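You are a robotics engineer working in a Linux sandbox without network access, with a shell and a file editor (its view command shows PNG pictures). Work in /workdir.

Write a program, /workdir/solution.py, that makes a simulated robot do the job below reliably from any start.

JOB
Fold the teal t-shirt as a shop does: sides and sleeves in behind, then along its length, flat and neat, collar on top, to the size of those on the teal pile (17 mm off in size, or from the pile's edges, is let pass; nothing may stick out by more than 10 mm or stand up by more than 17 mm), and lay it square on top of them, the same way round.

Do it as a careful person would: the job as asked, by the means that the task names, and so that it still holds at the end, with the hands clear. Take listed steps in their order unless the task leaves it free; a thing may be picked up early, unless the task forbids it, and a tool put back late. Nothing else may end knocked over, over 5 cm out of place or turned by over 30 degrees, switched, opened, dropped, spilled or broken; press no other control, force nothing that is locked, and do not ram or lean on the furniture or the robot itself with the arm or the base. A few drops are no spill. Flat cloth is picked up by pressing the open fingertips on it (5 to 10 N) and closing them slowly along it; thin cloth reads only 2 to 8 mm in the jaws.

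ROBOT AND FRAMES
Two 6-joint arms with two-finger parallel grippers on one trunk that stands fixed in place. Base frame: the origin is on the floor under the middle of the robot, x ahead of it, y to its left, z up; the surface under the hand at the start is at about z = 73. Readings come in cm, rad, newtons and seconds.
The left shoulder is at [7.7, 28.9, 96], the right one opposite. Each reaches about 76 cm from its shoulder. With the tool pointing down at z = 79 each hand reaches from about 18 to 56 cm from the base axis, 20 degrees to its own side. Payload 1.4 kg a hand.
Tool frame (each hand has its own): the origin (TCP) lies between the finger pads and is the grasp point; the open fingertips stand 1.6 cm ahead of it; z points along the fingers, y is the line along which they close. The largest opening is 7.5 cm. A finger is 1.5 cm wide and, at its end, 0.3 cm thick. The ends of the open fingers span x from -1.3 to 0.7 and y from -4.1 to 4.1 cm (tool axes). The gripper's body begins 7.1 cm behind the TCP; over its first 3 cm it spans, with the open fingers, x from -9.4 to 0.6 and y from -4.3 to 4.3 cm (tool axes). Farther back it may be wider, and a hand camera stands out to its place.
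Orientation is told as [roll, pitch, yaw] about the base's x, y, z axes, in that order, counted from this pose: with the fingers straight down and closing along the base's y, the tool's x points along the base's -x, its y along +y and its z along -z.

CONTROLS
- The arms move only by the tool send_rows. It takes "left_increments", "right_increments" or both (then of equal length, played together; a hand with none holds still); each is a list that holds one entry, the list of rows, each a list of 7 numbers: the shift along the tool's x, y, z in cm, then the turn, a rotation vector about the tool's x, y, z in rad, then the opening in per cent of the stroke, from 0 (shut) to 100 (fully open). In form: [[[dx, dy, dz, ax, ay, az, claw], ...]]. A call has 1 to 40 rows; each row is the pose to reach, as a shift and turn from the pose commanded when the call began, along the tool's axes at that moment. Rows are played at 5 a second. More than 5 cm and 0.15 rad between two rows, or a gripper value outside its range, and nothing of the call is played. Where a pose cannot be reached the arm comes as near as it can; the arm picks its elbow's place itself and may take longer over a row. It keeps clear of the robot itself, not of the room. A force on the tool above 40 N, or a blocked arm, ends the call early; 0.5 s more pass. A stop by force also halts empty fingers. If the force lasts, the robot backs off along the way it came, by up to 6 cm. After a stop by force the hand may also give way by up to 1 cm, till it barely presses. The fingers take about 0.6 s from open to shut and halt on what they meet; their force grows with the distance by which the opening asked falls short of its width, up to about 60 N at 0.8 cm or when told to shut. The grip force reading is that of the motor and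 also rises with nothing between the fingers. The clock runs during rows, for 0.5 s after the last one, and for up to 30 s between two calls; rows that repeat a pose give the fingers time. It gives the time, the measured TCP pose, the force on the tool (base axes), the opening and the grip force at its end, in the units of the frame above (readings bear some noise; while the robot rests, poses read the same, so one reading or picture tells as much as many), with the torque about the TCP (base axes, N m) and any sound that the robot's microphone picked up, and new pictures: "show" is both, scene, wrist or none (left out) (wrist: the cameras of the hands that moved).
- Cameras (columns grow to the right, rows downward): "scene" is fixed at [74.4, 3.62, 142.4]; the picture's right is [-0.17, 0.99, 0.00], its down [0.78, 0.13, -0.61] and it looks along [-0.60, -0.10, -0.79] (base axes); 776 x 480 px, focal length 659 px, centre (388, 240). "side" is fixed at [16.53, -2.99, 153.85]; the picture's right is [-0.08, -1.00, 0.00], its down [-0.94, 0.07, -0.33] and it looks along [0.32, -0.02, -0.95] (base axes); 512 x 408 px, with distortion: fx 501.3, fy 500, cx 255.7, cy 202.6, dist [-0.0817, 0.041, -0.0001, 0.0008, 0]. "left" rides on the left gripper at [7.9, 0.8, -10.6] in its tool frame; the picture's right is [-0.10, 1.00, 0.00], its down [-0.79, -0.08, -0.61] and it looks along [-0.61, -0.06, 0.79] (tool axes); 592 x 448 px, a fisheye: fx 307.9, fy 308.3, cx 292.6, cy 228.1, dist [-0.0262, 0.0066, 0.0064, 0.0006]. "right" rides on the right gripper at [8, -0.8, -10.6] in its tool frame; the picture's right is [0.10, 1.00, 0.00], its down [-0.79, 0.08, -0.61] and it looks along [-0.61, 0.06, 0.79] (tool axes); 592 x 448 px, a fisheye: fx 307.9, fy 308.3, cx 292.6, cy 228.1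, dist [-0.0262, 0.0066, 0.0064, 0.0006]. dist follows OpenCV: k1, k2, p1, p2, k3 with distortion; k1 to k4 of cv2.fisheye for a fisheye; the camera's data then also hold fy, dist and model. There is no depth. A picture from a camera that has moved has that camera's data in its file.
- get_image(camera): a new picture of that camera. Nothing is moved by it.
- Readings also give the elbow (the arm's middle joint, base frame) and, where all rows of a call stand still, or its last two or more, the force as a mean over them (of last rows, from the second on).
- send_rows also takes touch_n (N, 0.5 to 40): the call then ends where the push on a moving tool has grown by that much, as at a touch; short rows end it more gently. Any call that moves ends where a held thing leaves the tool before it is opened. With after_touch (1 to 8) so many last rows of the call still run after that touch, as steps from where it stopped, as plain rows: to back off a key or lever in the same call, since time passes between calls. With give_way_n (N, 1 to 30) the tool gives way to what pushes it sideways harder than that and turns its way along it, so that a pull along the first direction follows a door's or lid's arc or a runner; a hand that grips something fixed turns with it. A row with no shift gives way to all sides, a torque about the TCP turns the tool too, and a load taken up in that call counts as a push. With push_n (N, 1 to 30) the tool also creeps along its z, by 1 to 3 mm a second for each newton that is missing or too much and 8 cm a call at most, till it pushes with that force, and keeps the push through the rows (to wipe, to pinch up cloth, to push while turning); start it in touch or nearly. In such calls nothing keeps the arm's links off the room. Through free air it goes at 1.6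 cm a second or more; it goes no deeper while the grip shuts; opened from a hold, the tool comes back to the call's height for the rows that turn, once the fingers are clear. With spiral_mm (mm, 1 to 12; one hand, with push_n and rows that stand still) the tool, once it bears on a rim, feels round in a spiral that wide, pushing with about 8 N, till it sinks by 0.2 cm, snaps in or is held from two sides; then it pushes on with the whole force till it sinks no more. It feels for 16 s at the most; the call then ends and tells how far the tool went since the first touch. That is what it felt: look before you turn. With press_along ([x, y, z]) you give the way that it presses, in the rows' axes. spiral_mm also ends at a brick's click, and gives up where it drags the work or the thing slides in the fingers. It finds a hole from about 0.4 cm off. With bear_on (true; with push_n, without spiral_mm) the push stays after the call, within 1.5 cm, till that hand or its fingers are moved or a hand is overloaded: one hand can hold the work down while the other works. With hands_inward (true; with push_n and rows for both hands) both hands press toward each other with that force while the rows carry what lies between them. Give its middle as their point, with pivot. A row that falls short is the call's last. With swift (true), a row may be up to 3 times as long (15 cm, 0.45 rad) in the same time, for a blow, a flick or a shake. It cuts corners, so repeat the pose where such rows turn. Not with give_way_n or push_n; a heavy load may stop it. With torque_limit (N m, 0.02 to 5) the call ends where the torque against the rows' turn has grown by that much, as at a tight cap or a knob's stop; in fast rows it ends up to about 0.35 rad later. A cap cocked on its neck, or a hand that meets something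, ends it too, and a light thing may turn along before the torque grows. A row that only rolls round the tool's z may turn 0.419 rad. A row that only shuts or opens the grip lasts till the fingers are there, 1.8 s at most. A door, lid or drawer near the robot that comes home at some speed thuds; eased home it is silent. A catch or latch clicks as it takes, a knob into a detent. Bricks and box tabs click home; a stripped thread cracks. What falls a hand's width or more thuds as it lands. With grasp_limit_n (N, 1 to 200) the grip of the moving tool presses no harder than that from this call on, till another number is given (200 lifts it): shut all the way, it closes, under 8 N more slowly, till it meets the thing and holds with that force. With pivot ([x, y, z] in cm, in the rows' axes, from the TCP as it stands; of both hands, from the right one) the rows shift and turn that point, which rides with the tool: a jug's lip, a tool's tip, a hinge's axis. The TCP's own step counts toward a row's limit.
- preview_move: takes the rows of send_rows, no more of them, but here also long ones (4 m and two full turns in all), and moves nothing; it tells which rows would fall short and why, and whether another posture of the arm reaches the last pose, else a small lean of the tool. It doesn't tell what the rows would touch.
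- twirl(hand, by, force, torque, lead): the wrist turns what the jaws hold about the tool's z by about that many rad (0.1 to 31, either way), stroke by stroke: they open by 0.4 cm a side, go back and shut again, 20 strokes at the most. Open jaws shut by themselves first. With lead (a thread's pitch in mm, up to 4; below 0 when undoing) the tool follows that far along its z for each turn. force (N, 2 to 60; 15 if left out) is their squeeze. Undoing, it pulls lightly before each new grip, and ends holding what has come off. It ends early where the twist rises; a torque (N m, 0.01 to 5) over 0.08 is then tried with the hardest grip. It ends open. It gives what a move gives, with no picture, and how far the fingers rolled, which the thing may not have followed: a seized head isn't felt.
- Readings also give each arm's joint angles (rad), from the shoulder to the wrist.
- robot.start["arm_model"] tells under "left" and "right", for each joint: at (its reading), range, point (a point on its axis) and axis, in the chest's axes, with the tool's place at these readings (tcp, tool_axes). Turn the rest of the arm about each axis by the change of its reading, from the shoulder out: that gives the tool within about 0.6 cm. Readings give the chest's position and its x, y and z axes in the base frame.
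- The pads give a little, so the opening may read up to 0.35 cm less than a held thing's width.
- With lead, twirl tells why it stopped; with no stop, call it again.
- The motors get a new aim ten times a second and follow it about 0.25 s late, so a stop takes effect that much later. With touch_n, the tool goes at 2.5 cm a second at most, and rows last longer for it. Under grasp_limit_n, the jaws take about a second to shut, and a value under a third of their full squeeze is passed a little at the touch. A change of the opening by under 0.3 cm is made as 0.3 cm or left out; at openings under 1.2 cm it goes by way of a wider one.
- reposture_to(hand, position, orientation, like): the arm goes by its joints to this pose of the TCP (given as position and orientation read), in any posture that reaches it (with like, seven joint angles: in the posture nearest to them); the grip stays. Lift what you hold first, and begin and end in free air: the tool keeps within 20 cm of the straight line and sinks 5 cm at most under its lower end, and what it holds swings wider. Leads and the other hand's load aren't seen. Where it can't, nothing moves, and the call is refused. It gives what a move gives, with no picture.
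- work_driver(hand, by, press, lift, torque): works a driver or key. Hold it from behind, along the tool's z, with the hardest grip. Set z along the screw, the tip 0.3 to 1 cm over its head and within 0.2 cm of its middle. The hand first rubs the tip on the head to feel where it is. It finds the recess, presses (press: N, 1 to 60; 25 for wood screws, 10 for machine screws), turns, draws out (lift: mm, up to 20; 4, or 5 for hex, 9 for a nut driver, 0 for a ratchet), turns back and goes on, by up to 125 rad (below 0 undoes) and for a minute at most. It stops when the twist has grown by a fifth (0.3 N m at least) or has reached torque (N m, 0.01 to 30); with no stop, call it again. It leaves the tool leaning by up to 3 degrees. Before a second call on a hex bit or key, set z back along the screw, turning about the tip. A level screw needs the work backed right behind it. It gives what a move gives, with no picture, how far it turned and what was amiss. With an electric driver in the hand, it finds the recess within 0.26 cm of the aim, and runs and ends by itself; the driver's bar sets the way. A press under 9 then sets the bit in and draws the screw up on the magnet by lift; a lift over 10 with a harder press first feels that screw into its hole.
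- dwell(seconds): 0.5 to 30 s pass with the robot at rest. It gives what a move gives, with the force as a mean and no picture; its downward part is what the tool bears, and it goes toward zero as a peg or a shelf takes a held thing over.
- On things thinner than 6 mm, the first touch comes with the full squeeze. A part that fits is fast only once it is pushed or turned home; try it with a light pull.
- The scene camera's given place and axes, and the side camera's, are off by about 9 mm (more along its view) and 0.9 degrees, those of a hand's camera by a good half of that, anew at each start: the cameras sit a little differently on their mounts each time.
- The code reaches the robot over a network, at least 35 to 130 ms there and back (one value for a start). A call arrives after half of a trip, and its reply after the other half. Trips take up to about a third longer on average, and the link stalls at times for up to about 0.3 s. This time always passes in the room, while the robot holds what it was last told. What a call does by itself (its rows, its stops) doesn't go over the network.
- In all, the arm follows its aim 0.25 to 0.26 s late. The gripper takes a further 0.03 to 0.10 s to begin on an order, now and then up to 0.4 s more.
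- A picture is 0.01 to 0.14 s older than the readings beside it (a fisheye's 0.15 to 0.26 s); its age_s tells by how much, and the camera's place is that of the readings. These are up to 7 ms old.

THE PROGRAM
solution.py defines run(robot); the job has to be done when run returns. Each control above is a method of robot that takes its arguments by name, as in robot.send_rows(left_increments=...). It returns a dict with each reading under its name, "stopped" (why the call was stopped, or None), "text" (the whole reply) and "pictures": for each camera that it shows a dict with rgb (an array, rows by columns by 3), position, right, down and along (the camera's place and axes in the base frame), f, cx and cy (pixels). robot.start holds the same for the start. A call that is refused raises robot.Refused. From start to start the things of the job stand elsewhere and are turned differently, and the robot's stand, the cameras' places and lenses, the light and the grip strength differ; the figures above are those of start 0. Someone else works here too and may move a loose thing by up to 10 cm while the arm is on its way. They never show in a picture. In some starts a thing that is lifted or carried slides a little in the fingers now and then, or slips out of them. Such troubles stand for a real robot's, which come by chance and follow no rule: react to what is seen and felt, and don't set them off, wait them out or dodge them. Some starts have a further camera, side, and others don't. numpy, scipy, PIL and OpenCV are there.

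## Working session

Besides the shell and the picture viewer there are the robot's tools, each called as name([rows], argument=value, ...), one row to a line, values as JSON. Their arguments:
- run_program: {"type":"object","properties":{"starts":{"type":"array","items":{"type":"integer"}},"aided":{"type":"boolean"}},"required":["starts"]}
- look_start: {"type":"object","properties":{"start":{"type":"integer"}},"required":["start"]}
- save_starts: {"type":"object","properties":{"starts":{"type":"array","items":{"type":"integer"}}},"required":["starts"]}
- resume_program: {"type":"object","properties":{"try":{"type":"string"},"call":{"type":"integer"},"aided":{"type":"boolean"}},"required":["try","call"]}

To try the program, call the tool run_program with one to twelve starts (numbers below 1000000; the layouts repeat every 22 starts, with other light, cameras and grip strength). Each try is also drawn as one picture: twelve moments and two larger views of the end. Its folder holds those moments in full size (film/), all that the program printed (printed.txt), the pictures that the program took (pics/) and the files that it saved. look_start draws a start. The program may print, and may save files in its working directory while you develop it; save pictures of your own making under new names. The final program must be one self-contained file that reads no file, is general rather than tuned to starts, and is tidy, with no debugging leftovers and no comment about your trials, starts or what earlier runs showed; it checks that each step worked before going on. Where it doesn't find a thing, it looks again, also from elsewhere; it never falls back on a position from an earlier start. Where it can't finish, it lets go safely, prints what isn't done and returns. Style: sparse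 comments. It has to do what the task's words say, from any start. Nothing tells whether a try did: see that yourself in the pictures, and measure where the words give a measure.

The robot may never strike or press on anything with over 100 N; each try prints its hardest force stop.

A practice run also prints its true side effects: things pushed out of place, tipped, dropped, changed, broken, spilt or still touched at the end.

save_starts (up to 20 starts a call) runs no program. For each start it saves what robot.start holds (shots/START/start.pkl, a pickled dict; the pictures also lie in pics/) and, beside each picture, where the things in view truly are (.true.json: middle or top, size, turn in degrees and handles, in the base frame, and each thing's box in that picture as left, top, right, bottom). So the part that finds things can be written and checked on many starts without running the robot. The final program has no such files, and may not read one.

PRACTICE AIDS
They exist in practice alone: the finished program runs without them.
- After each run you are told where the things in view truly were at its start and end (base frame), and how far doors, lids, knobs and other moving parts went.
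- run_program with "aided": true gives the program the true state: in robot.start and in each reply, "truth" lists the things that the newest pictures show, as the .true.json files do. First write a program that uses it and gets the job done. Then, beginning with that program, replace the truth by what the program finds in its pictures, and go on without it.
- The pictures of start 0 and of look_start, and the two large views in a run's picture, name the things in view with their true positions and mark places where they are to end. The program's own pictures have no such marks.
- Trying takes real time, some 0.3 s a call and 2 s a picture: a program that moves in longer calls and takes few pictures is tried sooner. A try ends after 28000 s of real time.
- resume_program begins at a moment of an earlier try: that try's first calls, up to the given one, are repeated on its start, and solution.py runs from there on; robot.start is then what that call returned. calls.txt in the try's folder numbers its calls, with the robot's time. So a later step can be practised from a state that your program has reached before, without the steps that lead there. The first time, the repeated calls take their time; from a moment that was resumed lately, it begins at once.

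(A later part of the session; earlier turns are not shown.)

View /workdir/dev/m.png

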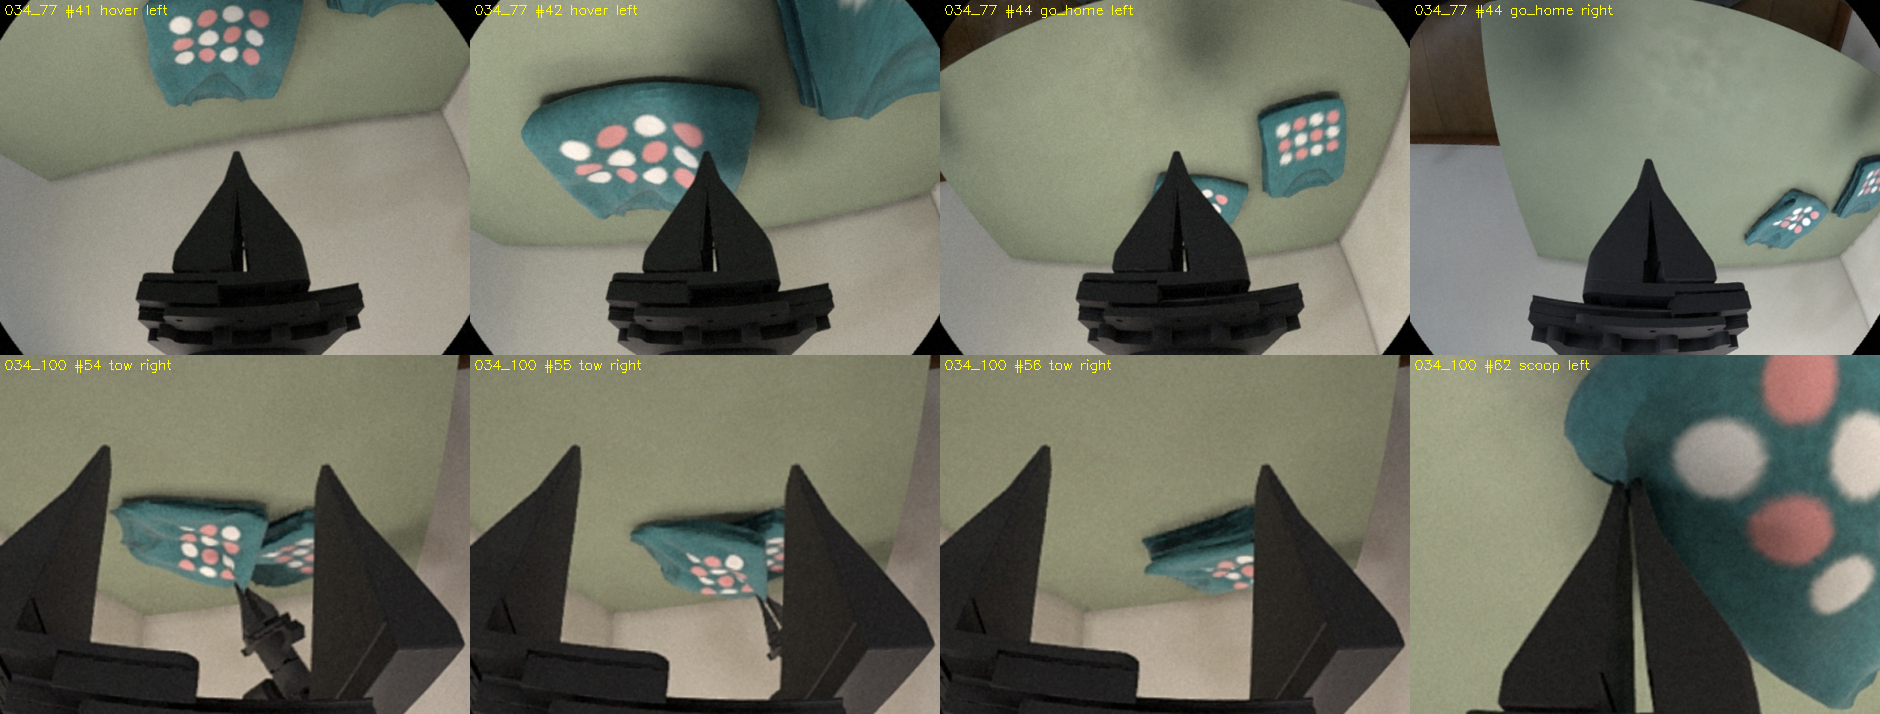

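```bash
cd /workdir; ls; cat mk.sh; cat src/a_head.py
```

```text
dev
mk.sh
pics
runs
shots
solution.py
src
start0
tools_sheet.py
#!/bin/bash
cd /workdir/src; cat a_head.py b_vision.py c_job.py dbg.py "$@" > ../solution.py
"""Fold the teal t-shirt as a shop does and lay it on the teal pile. Lengths in cm, forces in N."""
import re
from collections import namedtuple

import cv2
import numpy as np
from scipy.interpolate import PchipInterpolator
from scipy.ndimage import binary_dilation, map_coordinates
from scipy.optimize import least_squares, nnls

rad = np.radians
HANDS = ('left', 'right')
SIGN = {'left': 1, 'right': -1}
OTHER = {'left': 'right', 'right': 'left'}
UP = np.array([0., 0., 1.])
TABLE = 73.0

DOWN = np.diag([-1., 1., -1.])
TIP = np.array([0.35, 0., 1.6])
STROKE = 7.5
HELD = 0.12
JOINTS = [0, 1, 3, 4, 5, 6]
FRICTION = rad([0.4, 1.5, 1.0, 1.15, 0.6, 0.9])
SAG = rad([0., -0.25, 0., 0., 0., 0.])
STIFFNESS = np.array([8000., 8000., 8000., 1000., 1000., 1000.])

# The shirt's own axes: u from the middle of the hem to the collar, v to the left.
NECK, MIDDLE, GYRATION = 43.4, 21.5, 15.5
HALF_WIDTH, HALF_LENGTH, PILE_HEIGHT = 9.45, 11.45, 4.2
CREASE, CENTRE, PACKET_HEIGHT = 22.1, 33.55, 3.
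# Half outlines; each corner is u, v, how far each of these may be off, and the radius of the edge.
COLLAR = [(43.65, 6.9, .2, .2, .25), (45., 5.3, .2, .2, .25), (43.75, 2.8, .2, .2, .25), (NECK, 0., .2, .2, .25)]
OPEN = [(0., 0., .25, .1, .25), (0., 8.3, .25, .1, .25), (0., 16.65, .25, .5, .25), (8.8, 16.65, .1, .4, .25),
        (17.6, 16.65, .1, .3, .25), (26.4, 16.62, .2, .2, .25), (24.55, 20.3, .4, .4, .25),
        (34.15, 26.1, .4, .4, .25), (37.6, 20.3, .3, .2, .25), (40., 15.9, .2, .2, .25),
        (41.1, 13.4, .2, .2, .25)] + COLLAR
SHOULDER = [(32., HALF_WIDTH, .1, 1., .9), (42.5, HALF_WIDTH, .6, 1., .6)] + COLLAR
TUCKED = [(0., 0., .4, .1, .3), (0., HALF_WIDTH, .7, 1., .7), (10.5, HALF_WIDTH, .1, 1., .9),
          (21., HALF_WIDTH, .1, 1., .9)] + SHOULDER
DOUBLED = [(CREASE, 0., 1.5, .1, 1.8), (CREASE, HALF_WIDTH, 1.5, 1., 1.5)] + SHOULDER
STAGES = {'flat': (OPEN, OPEN), 'half': (TUCKED, OPEN), 'strip': (TUCKED, TUCKED), 'packet': (DOUBLED, DOUBLED)}
# The print on a folded shirt, from the middle of that shirt.
DOTS = np.array([(u, v) for u in (-0.9, -4.3, -7.8) for v in (5.3, 1.85, -1.6, -5.15)])
DOT_DEPTHS = np.tile([0.35, 0.8, 0.85, 0.55], 3)
DOT_RADIUS = 1.4


class Setback(Exception):
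    """A step did not work; the hands have to come clear and look again."""


class Impasse(Exception):
    """The job cannot be finished."""


def mat(v):
    return cv2.Rodrigues(np.asarray(v, float))[0]


def vec(R):
    return cv2.Rodrigues(np.ascontiguousarray(R))[0].ravel()


def unit(v):
    return np.asarray(v, float) / np.linalg.norm(v)


def level(v):
    return unit(np.asarray(v) * [1, 1, 0])


def blend(A, B, k):
    return A @ mat(vec(A.T @ B) * np.clip(k, 0, 1))


def tool(yaw=0., lean=(0., 0.)):
    """Fingers down, turned by yaw, with the wrist tipped toward the level vector lean (rad)."""
    return mat([-lean[1], lean[0], 0]) @ mat(yaw * UP) @ DOWN


def clearance(R, gap):
    """How far the lowest corner of the fingertips lies under the point between them."""
    return -min((R @ [x, y, 0])[2] for x in (-0.5, 1.0) for y in (-gap / 2 - 0.1, gap / 2 + 0.1))


def curve(way, count):
    """Even steps along a smooth curve; the first two columns of way measure its length."""
    way = np.array(way, float)
    s = np.r_[0, np.cumsum(np.linalg.norm(np.diff(way[:, :2], axis=0), axis=1))]
    return PchipInterpolator(s, way)(np.linspace(0, s[-1], count + 1)[1:])


class Frame:
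    """Level axes u and v; calling it gives a point in the base frame."""

    def __init__(self, origin, yaw):
        self.o, self.yaw = np.array(origin, float), yaw
        self.u = np.array([np.cos(yaw), np.sin(yaw), 0.])
        self.v = np.cross(UP, self.u)

    def __call__(self, u, v, z=0.):
        return self.o + np.multiply.outer(u, self.u) + np.multiply.outer(v, self.v) + np.multiply.outer(z, UP)

    def local(self, points):
        return (points - self.o) @ np.c_[self.u, self.v]

    def at(self, u, v, z=0., turn=0.):
        return Frame(self(u, v, z), self.yaw + turn)

    def tool(self, ahead=0., left=0., turn=0.):
        return tool(self.yaw + rad(turn), rad(ahead) * self.u + rad(left) * self.v)

    def rolled(self, ahead, left):
        return mat(-rad(left) * self.u) @ self.tool(ahead)

    def slid(self, twist):
        yaw = self.yaw + twist[2] / GYRATION
        middle = self(MIDDLE, 0) + mat((self.yaw + yaw) / 2 * UP) @ [twist[0], twist[1], 0]
        return Frame(Frame(middle, yaw)(-MIDDLE, 0), yaw)

    def twist_to(self, other):
        shift = (other(MIDDLE, 0) - self(MIDDLE, 0)) @ mat((self.yaw + other.yaw) / 2 * UP)
        return np.r_[shift[:2], GYRATION * (other.yaw - self.yaw)]


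Step = namedtuple('Step', 'tip R gap push', defaults=(None, None, None, 0.))


class Arm:
    """An arm's kinematics and camera, with what is known of the errors of its readings."""

    def __init__(self, hand, start):
        model, chest = start['arm_model'][hand], np.array(start['chest position'])
        self.at = np.array(model['at'])[JOINTS]
        self.low, self.high = np.array(model['range'])[JOINTS].T
        self.points = np.array(model['point'])[JOINTS] + chest
        self.axes = np.array([unit(a) for a in np.array(model['axis'])[JOINTS]])
        self.R0 = mat(vec(np.array(model['tool_axes']).T @ DOWN)) @ DOWN
        self.tip0 = np.array(model['tcp']) + chest + self.R0 @ TIP
        self.q, self.aim, self.gap = self.at.copy(), self.at.copy(), start[hand + '_width']
        self.shift, self.twist = np.zeros(3), np.zeros(6)
        self.lag, self.load = np.zeros(6), np.zeros(6)
        self.goal = Step(*self.pose(), self.gap)
        picture = start['pictures'][hand]
        self.lens = self.R0.T @ (picture['position'] - self.tip0)
        self.lens_axes = self.R0.T @ np.c_[picture['right'], picture['down'], picture['along']]
        self.align_camera(picture)

    def chain(self, q):
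        R, t, points, axes = np.eye(3), np.zeros(3), [], []
        for point, axis, angle in zip(self.points, self.axes, q - self.at):
            points.append(R @ point + t)
            axes.append(R @ axis)
            turn = mat(axis * angle)
            t, R = t + R @ (point - turn @ point), R @ turn
        return R @ self.tip0 + t, R @ self.R0, np.array(points), np.array(axes)

    def pose(self):
        return self.chain(self.q)[0] + self.shift, self.chain(self.q + self.twist)[1]

    def solve(self, tip, R, q):
        """The joint angles nearest to a pose, and what is left of the error."""
        low, high = self.low + 0.04, self.high - 0.04
        low[2] = 0.4
        for _ in range(60):
            now, _, points, axes = self.chain(q)
            J = np.vstack([np.cross(axes, now - points).T, 3 * axes.T])
            error = np.r_[tip - now - self.shift, 3 * vec(R @ self.chain(q + self.twist)[1].T)]
            step = J.T @ np.linalg.solve(J @ J.T + 0.3 * np.eye(6), error)
            stuck = ((q <= low) & (step < 0)) | ((q >= high) & (step > 0))
            if stuck.any():
                J = J * ~stuck
                step = J.T @ np.linalg.solve(J @ J.T + 0.3 * np.eye(6), error)
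            if np.abs(step).max() < 1e-4:
                break
            q = np.clip(q + step * min(1, 0.3 / np.abs(step).max()), low, high)
        return q, np.linalg.norm(error)

    def outward(self, tip):
        return level(tip - self.points[0])

    def reaches(self, tip, R, spare):
        return self.solve(tip + spare * self.outward(tip), R, self.at)[1] < 0.01

    def least(self, tip, posture, least=0, most=45, spare=1.5):
        """The first angle from least to most for whose posture the arm reaches tip."""
        return next((t for t in range(least, most, 3) if self.reaches(tip, posture(t), spare)), most)

    def leaning(self, tip, posture, *limits, **spare):
        return posture(self.least(tip, posture, *limits, **spare))

    def align_camera(self, picture):
        """Correct the camera's place on the hand by where it sees the open fingertips."""
        tips = np.array([[0.35, y, 0] for y in (-self.gap / 2 - 0.17, self.gap / 2 + 0.17)])

        def expected(d):
            return pixels(picture, (tips - self.lens - d[:3]) @ mat(d[3:]) @ self.lens_axes)

        seen = [fingertip(picture['rgb'], near, side) for near, side in zip(expected(np.zeros(6)), (1, -1))]
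        if all(s is not None for s in seen):
            d = least_squares(lambda d: np.r_[(expected(d) - seen).ravel() / 0.7, d[:3] / 0.3, d[3:] / 0.005],
                              np.zeros(6)).x
            self.lens, self.lens_axes = self.lens + d[:3], mat(d[3:]) @ self.lens_axes

    def adopt(self, view):
        """Take over the hand's pose as a fit has found it; the height stays as the joints read it."""
        tip = self.chain(view.q)[0]
        ray = view.R @ view.lens
        k = (tip[2] - view.tip[2]) * ray[2] / (ray[2] ** 2 + 25)
        twist = np.zeros(6)
        for _ in range(4):
            _, R, _, axes = self.chain(view.q + twist)
            twist[3:] += np.linalg.solve(axes[3:].T, vec(view.R @ R.T))
        self.errors = (view.tip + k * ray - tip) * [1, 1, 0], twist, view.lens * (1 - k)

    @property
    def errors(self):
        return self.shift, self.twist, self.lens

    @errors.setter
    def errors(self, errors):
        self.shift, self.twist, self.lens = errors
        self.goal = Step(*self.pose(), self.goal.gap)

    def line(self, way, stride=3., turn=0.11):
        """Even steps from the present goal through the steps of way, whose empty fields stay as they are."""
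        last, path = self.goal, []
        for step in way:
            step = Step(*(old if new is None else new for old, new in zip(last, step)))
            move, spin = step.tip - last.tip, vec(last.R.T @ step.R)
            count = int(max(1, np.ceil(max(np.linalg.norm(move) / stride, np.linalg.norm(spin) / turn,
                                           abs(step.gap - last.gap) / 1.875, (step.push - last.push) / 1.8))))
            path += [Step(last.tip + k * move, last.R @ mat(k * spin), last.gap + k * (step.gap - last.gap),
                          last.push + k * (step.push - last.push)) for k in np.arange(1, count + 1) / count]
            last = step
        return path

    def rows(self, path):
        """Rows for send_rows that lead the soft joints by their friction, their sag and the push asked for."""
        tip0, R0 = self.chain(self.aim)[:2]
        if self.goal.push > 0:
            q = self.solve(self.goal.tip, self.goal.R, self.q)[0]
        else:
            q = self.q
            self.lag = np.clip(self.aim - q - SAG - self.load, -1.3 * FRICTION, 1.3 * FRICTION)
        rows = []
        for step in path:
            before, q = q, self.solve(step.tip, step.R, q)[0]
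            way = np.sign(q - before)
            lag = way * np.maximum(FRICTION, self.lag * way)
            self.lag = self.lag + (lag - self.lag) * (1 - np.exp(-np.abs(q - before) / rad(0.25)))
            tip, _, points, axes = self.chain(q)
            self.load = -step.push * np.cross(axes, tip - points)[:, 2] / STIFFNESS
            self.aim = np.clip(q + SAG + self.lag + self.load, self.low + 0.01, self.high - 0.01)
            tip, R = self.chain(self.aim)[:2]
            opening = np.clip(100 * step.gap / STROKE, 0, 100)
            rows.append(np.r_[R0.T @ (tip - R @ TIP - tip0 + R0 @ TIP), vec(R0.T @ R), opening])
        self.goal = path[-1]
        return np.array(rows)

    def halt(self):
        self.aim, self.load = self.q.copy(), np.zeros(6)
        self.goal = Step(*self.pose(), self.goal.gap)


def is_swift(rows):
    rows = np.vstack([np.zeros(7), rows])
    return any(np.linalg.norm(b[:3] - a[:3]) > 4.95 or np.linalg.norm(vec(mat(a[3:6]).T @ mat(b[3:6]))) > 0.148
               for a, b in zip(rows, rows[1:]))


class Hands:
    def __init__(self, robot):
        self.robot = robot
        self.arms = {h: Arm(h, robot.start) for h in HANDS}

    def __getitem__(self, hand):
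        return self.arms[hand]

    def send(self, paths, options):
        rows = {h: self[h].rows(path) for h, path in paths.items()}
        if any(is_swift(r) for r in rows.values()):
            options = dict(options, swift=True)
        reply = self.robot.send_rows(**{h + '_increments': [r.tolist()] for h, r in rows.items()}, **options)
        for h, arm in self.arms.items():
            arm.q, arm.gap = np.array(reply[h + '_joint angles'])[JOINTS], reply[h + '_width']
        return reply

    def play(self, paths, look=False, holding=(), **options):
        """Play the hands' paths together; with look, return what their cameras see at the end."""
        count = max(map(len, paths.values()))
        paths = {h: path + path[-1:] * (count - len(path)) for h, path in paths.items()}
        done = 0
        while done < count:
            if look and count - done <= 40:
                options['show'] = 'wrist'
            reply = self.send({h: path[done:done + 40] for h, path in paths.items()}, options)
            stop = reply['stopped'] or ('out of reach' in reply['text'] and 'a pose was out of reach')
            if stop:
                for h in paths:
                    self[h].halt()
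                if 'left the tool' not in stop:
                    raise Setback(stop)
            if any(self[h].gap < HELD for h in holding):
                raise Setback('the cloth is not in the fingers')
            row = re.search(r'row (\d+)', stop) if stop else None
            done += 40 if not stop else max(1, int(row.group(1)) - 1) if row else 1
        if look:
            return [View(reply['pictures'][h], self[h]) for h in paths]

    def go(self, ways, stride=3., turn=0.11, rest=0, **options):
        paths = {h: self[h].line(way, stride, turn) for h, way in ways.items()}
        return self.play({h: path + path[-1:] * rest for h, path in paths.items()}, **options)
```

```bash
cd /workdir; cat src/b_vision.py
```

```text
def pixels(picture, points):
    """Where points given in a fisheye camera's own axes lie in its picture."""
    x, y, z = np.moveaxis(points, -1, 0)
    r = np.hypot(x, y) + 1e-9
    angle = np.minimum(np.arctan2(r, z), 1.5)
    scale = angle * np.polyval(np.r_[picture['dist'][3::-1], 1], angle ** 2) / r
    return np.stack([picture['cx'] + picture['f'] * x * scale, picture['cy'] + picture['fy'] * y * scale], -1)


def peak(score):
    """Column, row and height of the highest inner point of an array, between the cells."""
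    row, col = np.add(np.unravel_index(score[1:-1, 1:-1].argmax(), np.subtract(score.shape, 2)), 1)

    def between(a, b, c):
        return np.clip((a - c) / (2 * (a - 2 * b + c) - 1e-9), -1, 1)

    return (col + between(*score[row, col - 1:col + 2]), row + between(*score[row - 1:row + 2, col]),
            score[row, col])


def fingertip(rgb, near, side, reach=26):
    corners = np.array([(-2, 1.5), (0, 0), (2.5, 0.5), (6.5, 16), (8, 50), (-33, 50), (-26, 38)])
    wedge = np.zeros((256, 240), np.uint8)
    cv2.fillPoly(wedge, [((corners * [side, 1] + [30.5, 14.5]) * 4 - 0.5).round().astype(np.int32)], 255)
    wedge = cv2.resize(wedge, (60, 64), interpolation=cv2.INTER_AREA).astype(np.float32)
    wedge = cv2.GaussianBlur(wedge, (0, 0), 0.8)[4:44, 8:52]
    x, y = near.round().astype(int)
    dark = -np.log(rgb[y - 10 - reach:y + 30 + reach, x - 22 - reach:x + 22 + reach, 1].astype(np.float32) + 8)
    col, row, score = peak(cv2.matchTemplate(dark, wedge, cv2.TM_CCOEFF_NORMED))
    return np.array([x + col - reach, y + row - reach]) if score > 0.7 else None


class View:
    """A hand camera's picture, sorted by colour, with the pose of the hand that took it."""

    def __init__(self, picture, arm):
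        self.picture, self.arm, self.q = picture, arm, arm.q.copy()
        self.tip, self.R = arm.pose()
        self.lens, self.moved, self.agreement = arm.lens, np.zeros(6), 0.
        red, green, blue = np.moveaxis(cv2.GaussianBlur(picture['rgb'].astype(np.float32), (0, 0), 0.8) + 3, -1, 0)
        tint, cool = np.log(green / red), np.log(blue / green)
        top = ground((20, 76), (-46, 66), TABLE, 0.7)
        t, c, g = (self.on(image, top) for image in (tint, cool, green))
        top = (t - c > 0.1) & (c < -0.06) & (c > -0.45) & (t > -0.2) & (t < 0.25) & (g > 35)
        t, c, g = (np.median(x[top]) for x in (t, c, g)) if top.any() else (0.05, -0.2, 120)
        self.tint, cool, self.red = tint - t, cool - c, np.log(red)
        self.teal = (self.tint > 0.19) & (cool > 0.03) & (green > 18)
        self.table = (np.abs(self.tint) < 0.1) & (np.abs(cool) < 0.085) & (green > 22)
        self.lit = self.table & (green > 0.4 * g)
        self.print = (self.tint < 0.19) & (cool > 0.06) & (red > 0.4 * g)

    @property
    def eye(self):
        return self.tip + self.R @ self.lens

    def project(self, points):
        return pixels(self.picture, (points - self.eye) @ self.R @ self.arm.lens_axes)

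    def sample(self, image, at, order=1):
        return map_coordinates(image.astype(np.float32), [at[..., 1], at[..., 0]], order=order, cval=0)

    def on(self, image, points):
        return self.sample(image, self.project(points))

    def move(self, step):
        self.tip, self.R, self.moved = self.tip + step[:3], mat(step[3:]) @ self.R, self.moved + step


class Shape:
    """Corners in a frame, each free to give a little, and the points between them that a camera can see."""

    def __init__(self, frame, nominal, give, mix):
        self.frame, self.nominal, self.give, self.mix = frame, nominal, give, mix
        self.offset = np.zeros_like(nominal)

    @property
    def corners(self):
        return self.nominal + self.offset

    def move(self, step):
        self.frame = Frame(self.frame.o + [step[0], step[1], 0], self.frame.yaw + step[2])
        self.offset = self.offset + step[3:].reshape(2, -1).T

    def fit(self, views, reaches, doubt=(0.4, 1.5)):
        """Adjust the shape and the hands' poses (in doubt by so many cm and degrees) to what the views show."""
        size = 3 + self.offset.size
        spread = np.r_[10., 10., 0.3, self.give.T.ravel(), np.tile(np.repeat([doubt[0], rad(doubt[1])], 3), len(views))]
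        for reach in reaches:
            matches = [self.match(view, reach) for view in views]
            for _ in range(3):
                normal = np.diag(spread ** -2.)
                pull = np.concatenate([np.zeros(3), self.offset.T.ravel()] + [v.moved for v in views]) / spread ** 2
                for i, (view, (index, seen, across)) in enumerate(zip(views, matches)):
                    points = self.points(view)[index]
                    miss, *nudged = (((view.project(points + d) - seen) * across).sum(1)
                                     for d in np.vstack([np.zeros(3), 0.01 * np.eye(3)]))
                    slope = (np.stack(nudged, 1) - miss[:, None]) / 0.01
                    J = np.zeros((len(index), len(spread)))
                    J[:, :size] = np.c_[slope[:, :2], np.cross(points - self.frame.o, slope)[:, 2],
                                        (slope @ self.frame.u)[:, None] * self.mix[index],
                                        (slope @ self.frame.v)[:, None] * self.mix[index]]
                    J[:, size + 6 * i:size + 6 * i + 6] = -np.c_[slope, np.cross(points - view.tip, slope)]
                    weight = 1 / ((reach / 6 + 0.3) ** 2 + 0.06 ** 2 * (slope ** 2).sum(1) + miss ** 2)
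                    normal += J.T @ (weight[:, None] * J)
                    pull += J.T @ (weight * miss)
                step = -np.linalg.solve(normal, pull)
                self.move(step[:size])
                for view, part in zip(views, step[size:].reshape(-1, 6)):
                    view.move(part)
        for view in views:
            view.agreement = self.agreement(view)
        return self


class Outline(Shape):
    """The shirt's outline at one of the STAGES."""

    def __init__(self, stage, frame):
        left, right = STAGES[stage]
        table = np.array(left + [(u, -v, *rest) for u, v, *rest in right[-2:0:-1]])
        self.stage, count, mix, self.side = stage, len(table), [], []
        for i in range(count):
            parts = max(1, round(np.linalg.norm(table[(i + 1) % count, :2] - table[i, :2])))
            for k in (np.arange(parts) + 0.5) / parts:
                mix.append((1 - k) * np.eye(count)[i] + k * np.eye(count)[(i + 1) % count])
                self.side.append(i)
        super().__init__(frame, table[:, :2], table[:, 2:4], np.array(mix))
        self.radius = (self.mix @ table[:, 4])[:, None]
        self.used = np.ones(len(mix), bool)

    def normals(self):
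        along = (np.roll(self.corners, -1, 0) - self.corners)[self.side]
        along /= np.linalg.norm(along, axis=1)[:, None]
        return np.outer(along[:, 0], self.frame.v) - np.outer(along[:, 1], self.frame.u)

    def points(self, view):
        """Where the lines of sight graze the rounded edge."""
        out = self.normals()
        core = self.frame(*(self.mix @ self.corners).T) + self.radius * (UP - out)
        across, down = ((core - view.eye) * out).sum(1)[:, None], (core - view.eye)[:, 2:]
        return core + self.radius * (across * UP - down * out) / np.hypot(across, down)

    def across(self, view):
        points, out = self.points(view), self.normals()
        at = view.project(points)
        along = view.project(points + 0.1 * np.cross(out, UP)) - at
        across = np.c_[along[:, 1], -along[:, 0]] / (np.linalg.norm(along, axis=1)[:, None] + 1e-9)
        return at, across * np.sign(((view.project(points + 0.1 * out) - at) * across).sum(1))[:, None]

    def match(self, view, reach):
        """The nearest steps from teal to table, across the outline."""
        at, across = self.across(view)
        s = np.arange(-reach - 4., reach + 5.)
        line = at[:, None] + s[None, :, None] * across[:, None]
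        tint, teal, table = view.sample(view.tint, line), *(view.sample(m, line, 0) > 0 for m in (view.teal, view.table))
        edge = teal[:, 1:-7] & teal[:, 2:-6] & teal[:, 4:-4] & ~teal[:, 5:-3] & table[:, 7:-1] & table[:, 8:]
        index = np.flatnonzero(edge.any(1) & self.used)
        k = np.where(edge[index], np.abs(s[4:-4]), np.inf).argmin(1) + 4
        near = tint[index[:, None], k[:, None] + np.arange(-3, 5)]
        inside, outside = near[:, :2].mean(1)[:, None], near[:, 6:].mean(1)[:, None]
        offset = s[k] - 1.5 + np.clip((near[:, 2:6] - outside) / (inside - outside + 1e-6), 0, 1).sum(1)
        return index, at[index] + offset[:, None] * across[index], across[index]

    def agreement(self, view):
        """The share of the outline in sight that lies on an edge."""
        at, across = self.across(view)
        clear = self.used.copy()
        for s in (-12, -6, 6, 12):
            clear &= view.sample(view.teal | view.lit, at + s * across, 0) > 0
        return clear[self.match(view, 6)[0]].sum() / (clear.sum() + 3)

    def edge(self, u, sign):
        """How far to one side the outline lies at u, below the sleeves."""
        corners = self.corners[(self.nominal[:, 1] * sign > 9) & (self.nominal[:, 1] * sign < 17)]
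        corners = corners[corners[:, 0].argsort()]
        return sign * np.interp(u, *corners.T)

    def axis(self, near, far):
        """The frame midway between the sides, from u = near to far."""
        u = np.linspace(near, far, 7)
        slope, v = np.polyfit(u, (self.edge(u, 1) - self.edge(u, -1)) / 2, 1)
        return Frame(self.frame(0, v), self.frame.yaw + np.arctan(slope))

    def middle(self):
        """The frame at the middle of the folded shirt."""
        axis = self.axis(CREASE, 42)
        return axis.at((self.end(axis, 0) + axis.local(self.neck())[0] + CENTRE + HALF_LENGTH - NECK) / 2, 0)

    def end(self, frame, v):
        """Where the near end lies along a frame, at v."""
        corners = frame.local(self.frame(*self.corners[self.nominal[:, 0] == self.nominal[0, 0]].T))
        corners = corners[corners[:, 1].argsort()]
        return np.interp(v, corners[:, 1], corners[:, 0])

    def neck(self):
        return self.frame(*self.offset[self.nominal[:, 0] >= NECK].mean(0) + [NECK, 0])

    def near(self, u, v):
        """How far the outline has given next to a point."""
        return (self.mix @ self.offset)[np.linalg.norm(self.mix @ self.nominal - [u, v], axis=1).argmin()]


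class Print(Shape):
    """The dots on a folded shirt."""

    def __init__(self, frame, give=0.03):
        super().__init__(frame, DOTS, np.full(DOTS.shape, give), np.eye(len(DOTS)))

    def points(self, view):
        return self.frame(*self.corners.T, -DOT_DEPTHS)

    def match(self, view, reach, cell=0.1):
        half = round(1.25 * DOT_RADIUS / cell)
        r = np.hypot(*np.mgrid[-half:half + 1, -half:half + 1]) * cell
        disc = cv2.GaussianBlur((r < DOT_RADIUS).astype(np.float32), (0, 0), 1.5)
        span = half + round(min(1.6, 0.4 + reach / 10) / cell)
        v, u = np.meshgrid(*[np.arange(-span, span + 1) * cell] * 2)
        index, seen = [], []
        for i, dot in enumerate(self.points(view)):
            patch = Frame(dot, self.frame.yaw)
            at = view.project(patch(u, v))
            col, row, score = peak(cv2.matchTemplate(view.sample(view.red, at), disc, cv2.TM_CCOEFF_NORMED))
            around = np.s_[round(row):round(row) + 2 * half + 1, round(col):round(col) + 2 * half + 1]
            if score > 0.7 and view.sample(view.teal | view.print, at[around]).mean() > 0.85:
                index += [i, i]
                seen += [view.project(patch((row + half - span) * cell, (col + half - span) * cell))] * 2
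        return np.array(index, int), np.reshape(seen, (-1, 2)), np.tile(np.eye(2), (len(index) // 2, 1))

    def agreement(self, view):
        return len(self.match(view, 2)[0]) / DOTS.size


def polygon(corners, yaw, half, cell):
    """A mask with x down and y across whose middle cell is the origin of the corners."""
    mask = np.zeros((2 * half + 1, 2 * half + 1), np.uint8)
    at = Frame(np.zeros(3), yaw)(*np.transpose(corners))[:, 1::-1] / cell + half
    cv2.fillPoly(mask, [(at * 16).round().astype(np.int32)], 255, cv2.LINE_AA, 4)
    return mask.astype(np.float32) / 255


def ground(xs, ys, z, cell):
    x, y = np.meshgrid(np.arange(*xs, cell), np.arange(*ys, cell), indexing='ij')
    return np.dstack([x, y, np.full(x.shape, z)])


def cloth_map(views, grid, pile):
    """1 where the views show teal and -1 where they show the table, and the print; the pile is left out."""
    teal, table, dots = (sum(v.on(getattr(v, name), grid) for v in views) for name in ('teal', 'lit', 'print'))
    apart = (np.abs(pile.local(grid)) > [HALF_LENGTH + 3, HALF_WIDTH + 3]).any(-1)
    return (teal - table) / np.maximum(teal + table, 1) * apart, dots / len(views) * apart


def box(near, far, half):
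    return np.array([(near, half), (far, half), (far, -half), (near, -half)])


def search(grid, yaws, layers):
    """The best score and frame; layers(yaw) gives pairs of a map over the grid and a mask to lay on it."""
    found = []
    for yaw in yaws:
        score = sum(cv2.filter2D(image.astype(np.float32), -1, mask, borderType=cv2.BORDER_CONSTANT)
                    for image, mask in layers(yaw))
        at = np.unravel_index(score.argmax(), score.shape)
        found.append((score[at], Frame(grid[at], yaw)))
    return max(found, key=lambda pair: pair[0])


def find_shirt(views, pile, stages=STAGES):
    """The stage and place that cover most teal and least table; the print tells a folded shirt's way round."""
    grid = ground((5, 95), (-55, 70), TABLE + 1, 1.)
    cloth, dots = cloth_map(views, grid, pile)
    best, shirt = 200, None
    for stage in stages:
        folded = stage == 'packet'
        middle = CENTRE if folded else MIDDLE
        corners = Outline(stage, None).nominal - [middle, 0]

        def layers(yaw):
            yield cloth, polygon(corners, yaw, 31, 1.)
            if folded:
                yield dots, polygon(box(-10, 1, 7), yaw, 15, 1.) - polygon(box(1, 12, 7), yaw, 15, 1.)

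        score, frame = search(grid, rad(np.arange(-180, 180, 4) if folded else np.arange(-48, 49, 3)), layers)
        if score > best:
            best, shirt = score, Outline(stage, frame.at(-middle, 0, -1))
    return shirt


def misfit(shirt, views, pile):
    """The area of cloth outside the outline and of bare table inside it."""
    local = ground((-12, 58), (-35, 35), 0., 0.5)
    cloth, _ = cloth_map(views, shirt.frame(local[..., 0], local[..., 1], 0.5), pile)
    inside = polygon(shirt.corners - [23, 0], 0., 70, 0.5)[:-1, :-1] > 0.5
    outside, inside = (~binary_dilation(m, iterations=4) for m in (inside, ~inside))
    return 0.25 * ((cloth[outside] > 0.9).sum() + (cloth[inside] < -0.9).sum())


def find_print(view, near, radius, turn):
    """The middle of a folded shirt's top, if its print is seen within radius and turn (degrees) of the frame near."""
    cell, span = 0.5, np.array([-1, 1]) * (radius + 12)
    grid = ground(near.o[0] + span, near.o[1] + span, near.o[2] - DOT_DEPTHS.mean(), cell)
    teal, table, dots = (view.on(m, grid) for m in (view.teal, view.table, view.print))
    ring = DOT_RADIUS * np.array([(np.cos(a), np.sin(a)) for a in np.arange(12) * np.pi / 6])

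    def layers(yaw):
        spots = sum(polygon(dot + ring, yaw, 30, cell) for dot in DOTS)
        plain = polygon(box(1 - HALF_LENGTH, HALF_LENGTH - 1, HALF_WIDTH - 1), yaw, 30, cell) - spots
        return (dots - teal, spots / spots.sum()), (teal - table - dots, plain / plain.sum())

    score, frame = search(grid, near.yaw + rad(np.arange(-turn, turn + 1, 3)), layers)
    return frame.at(0, 0, DOT_DEPTHS.mean()) if score > 0.8 else None
```

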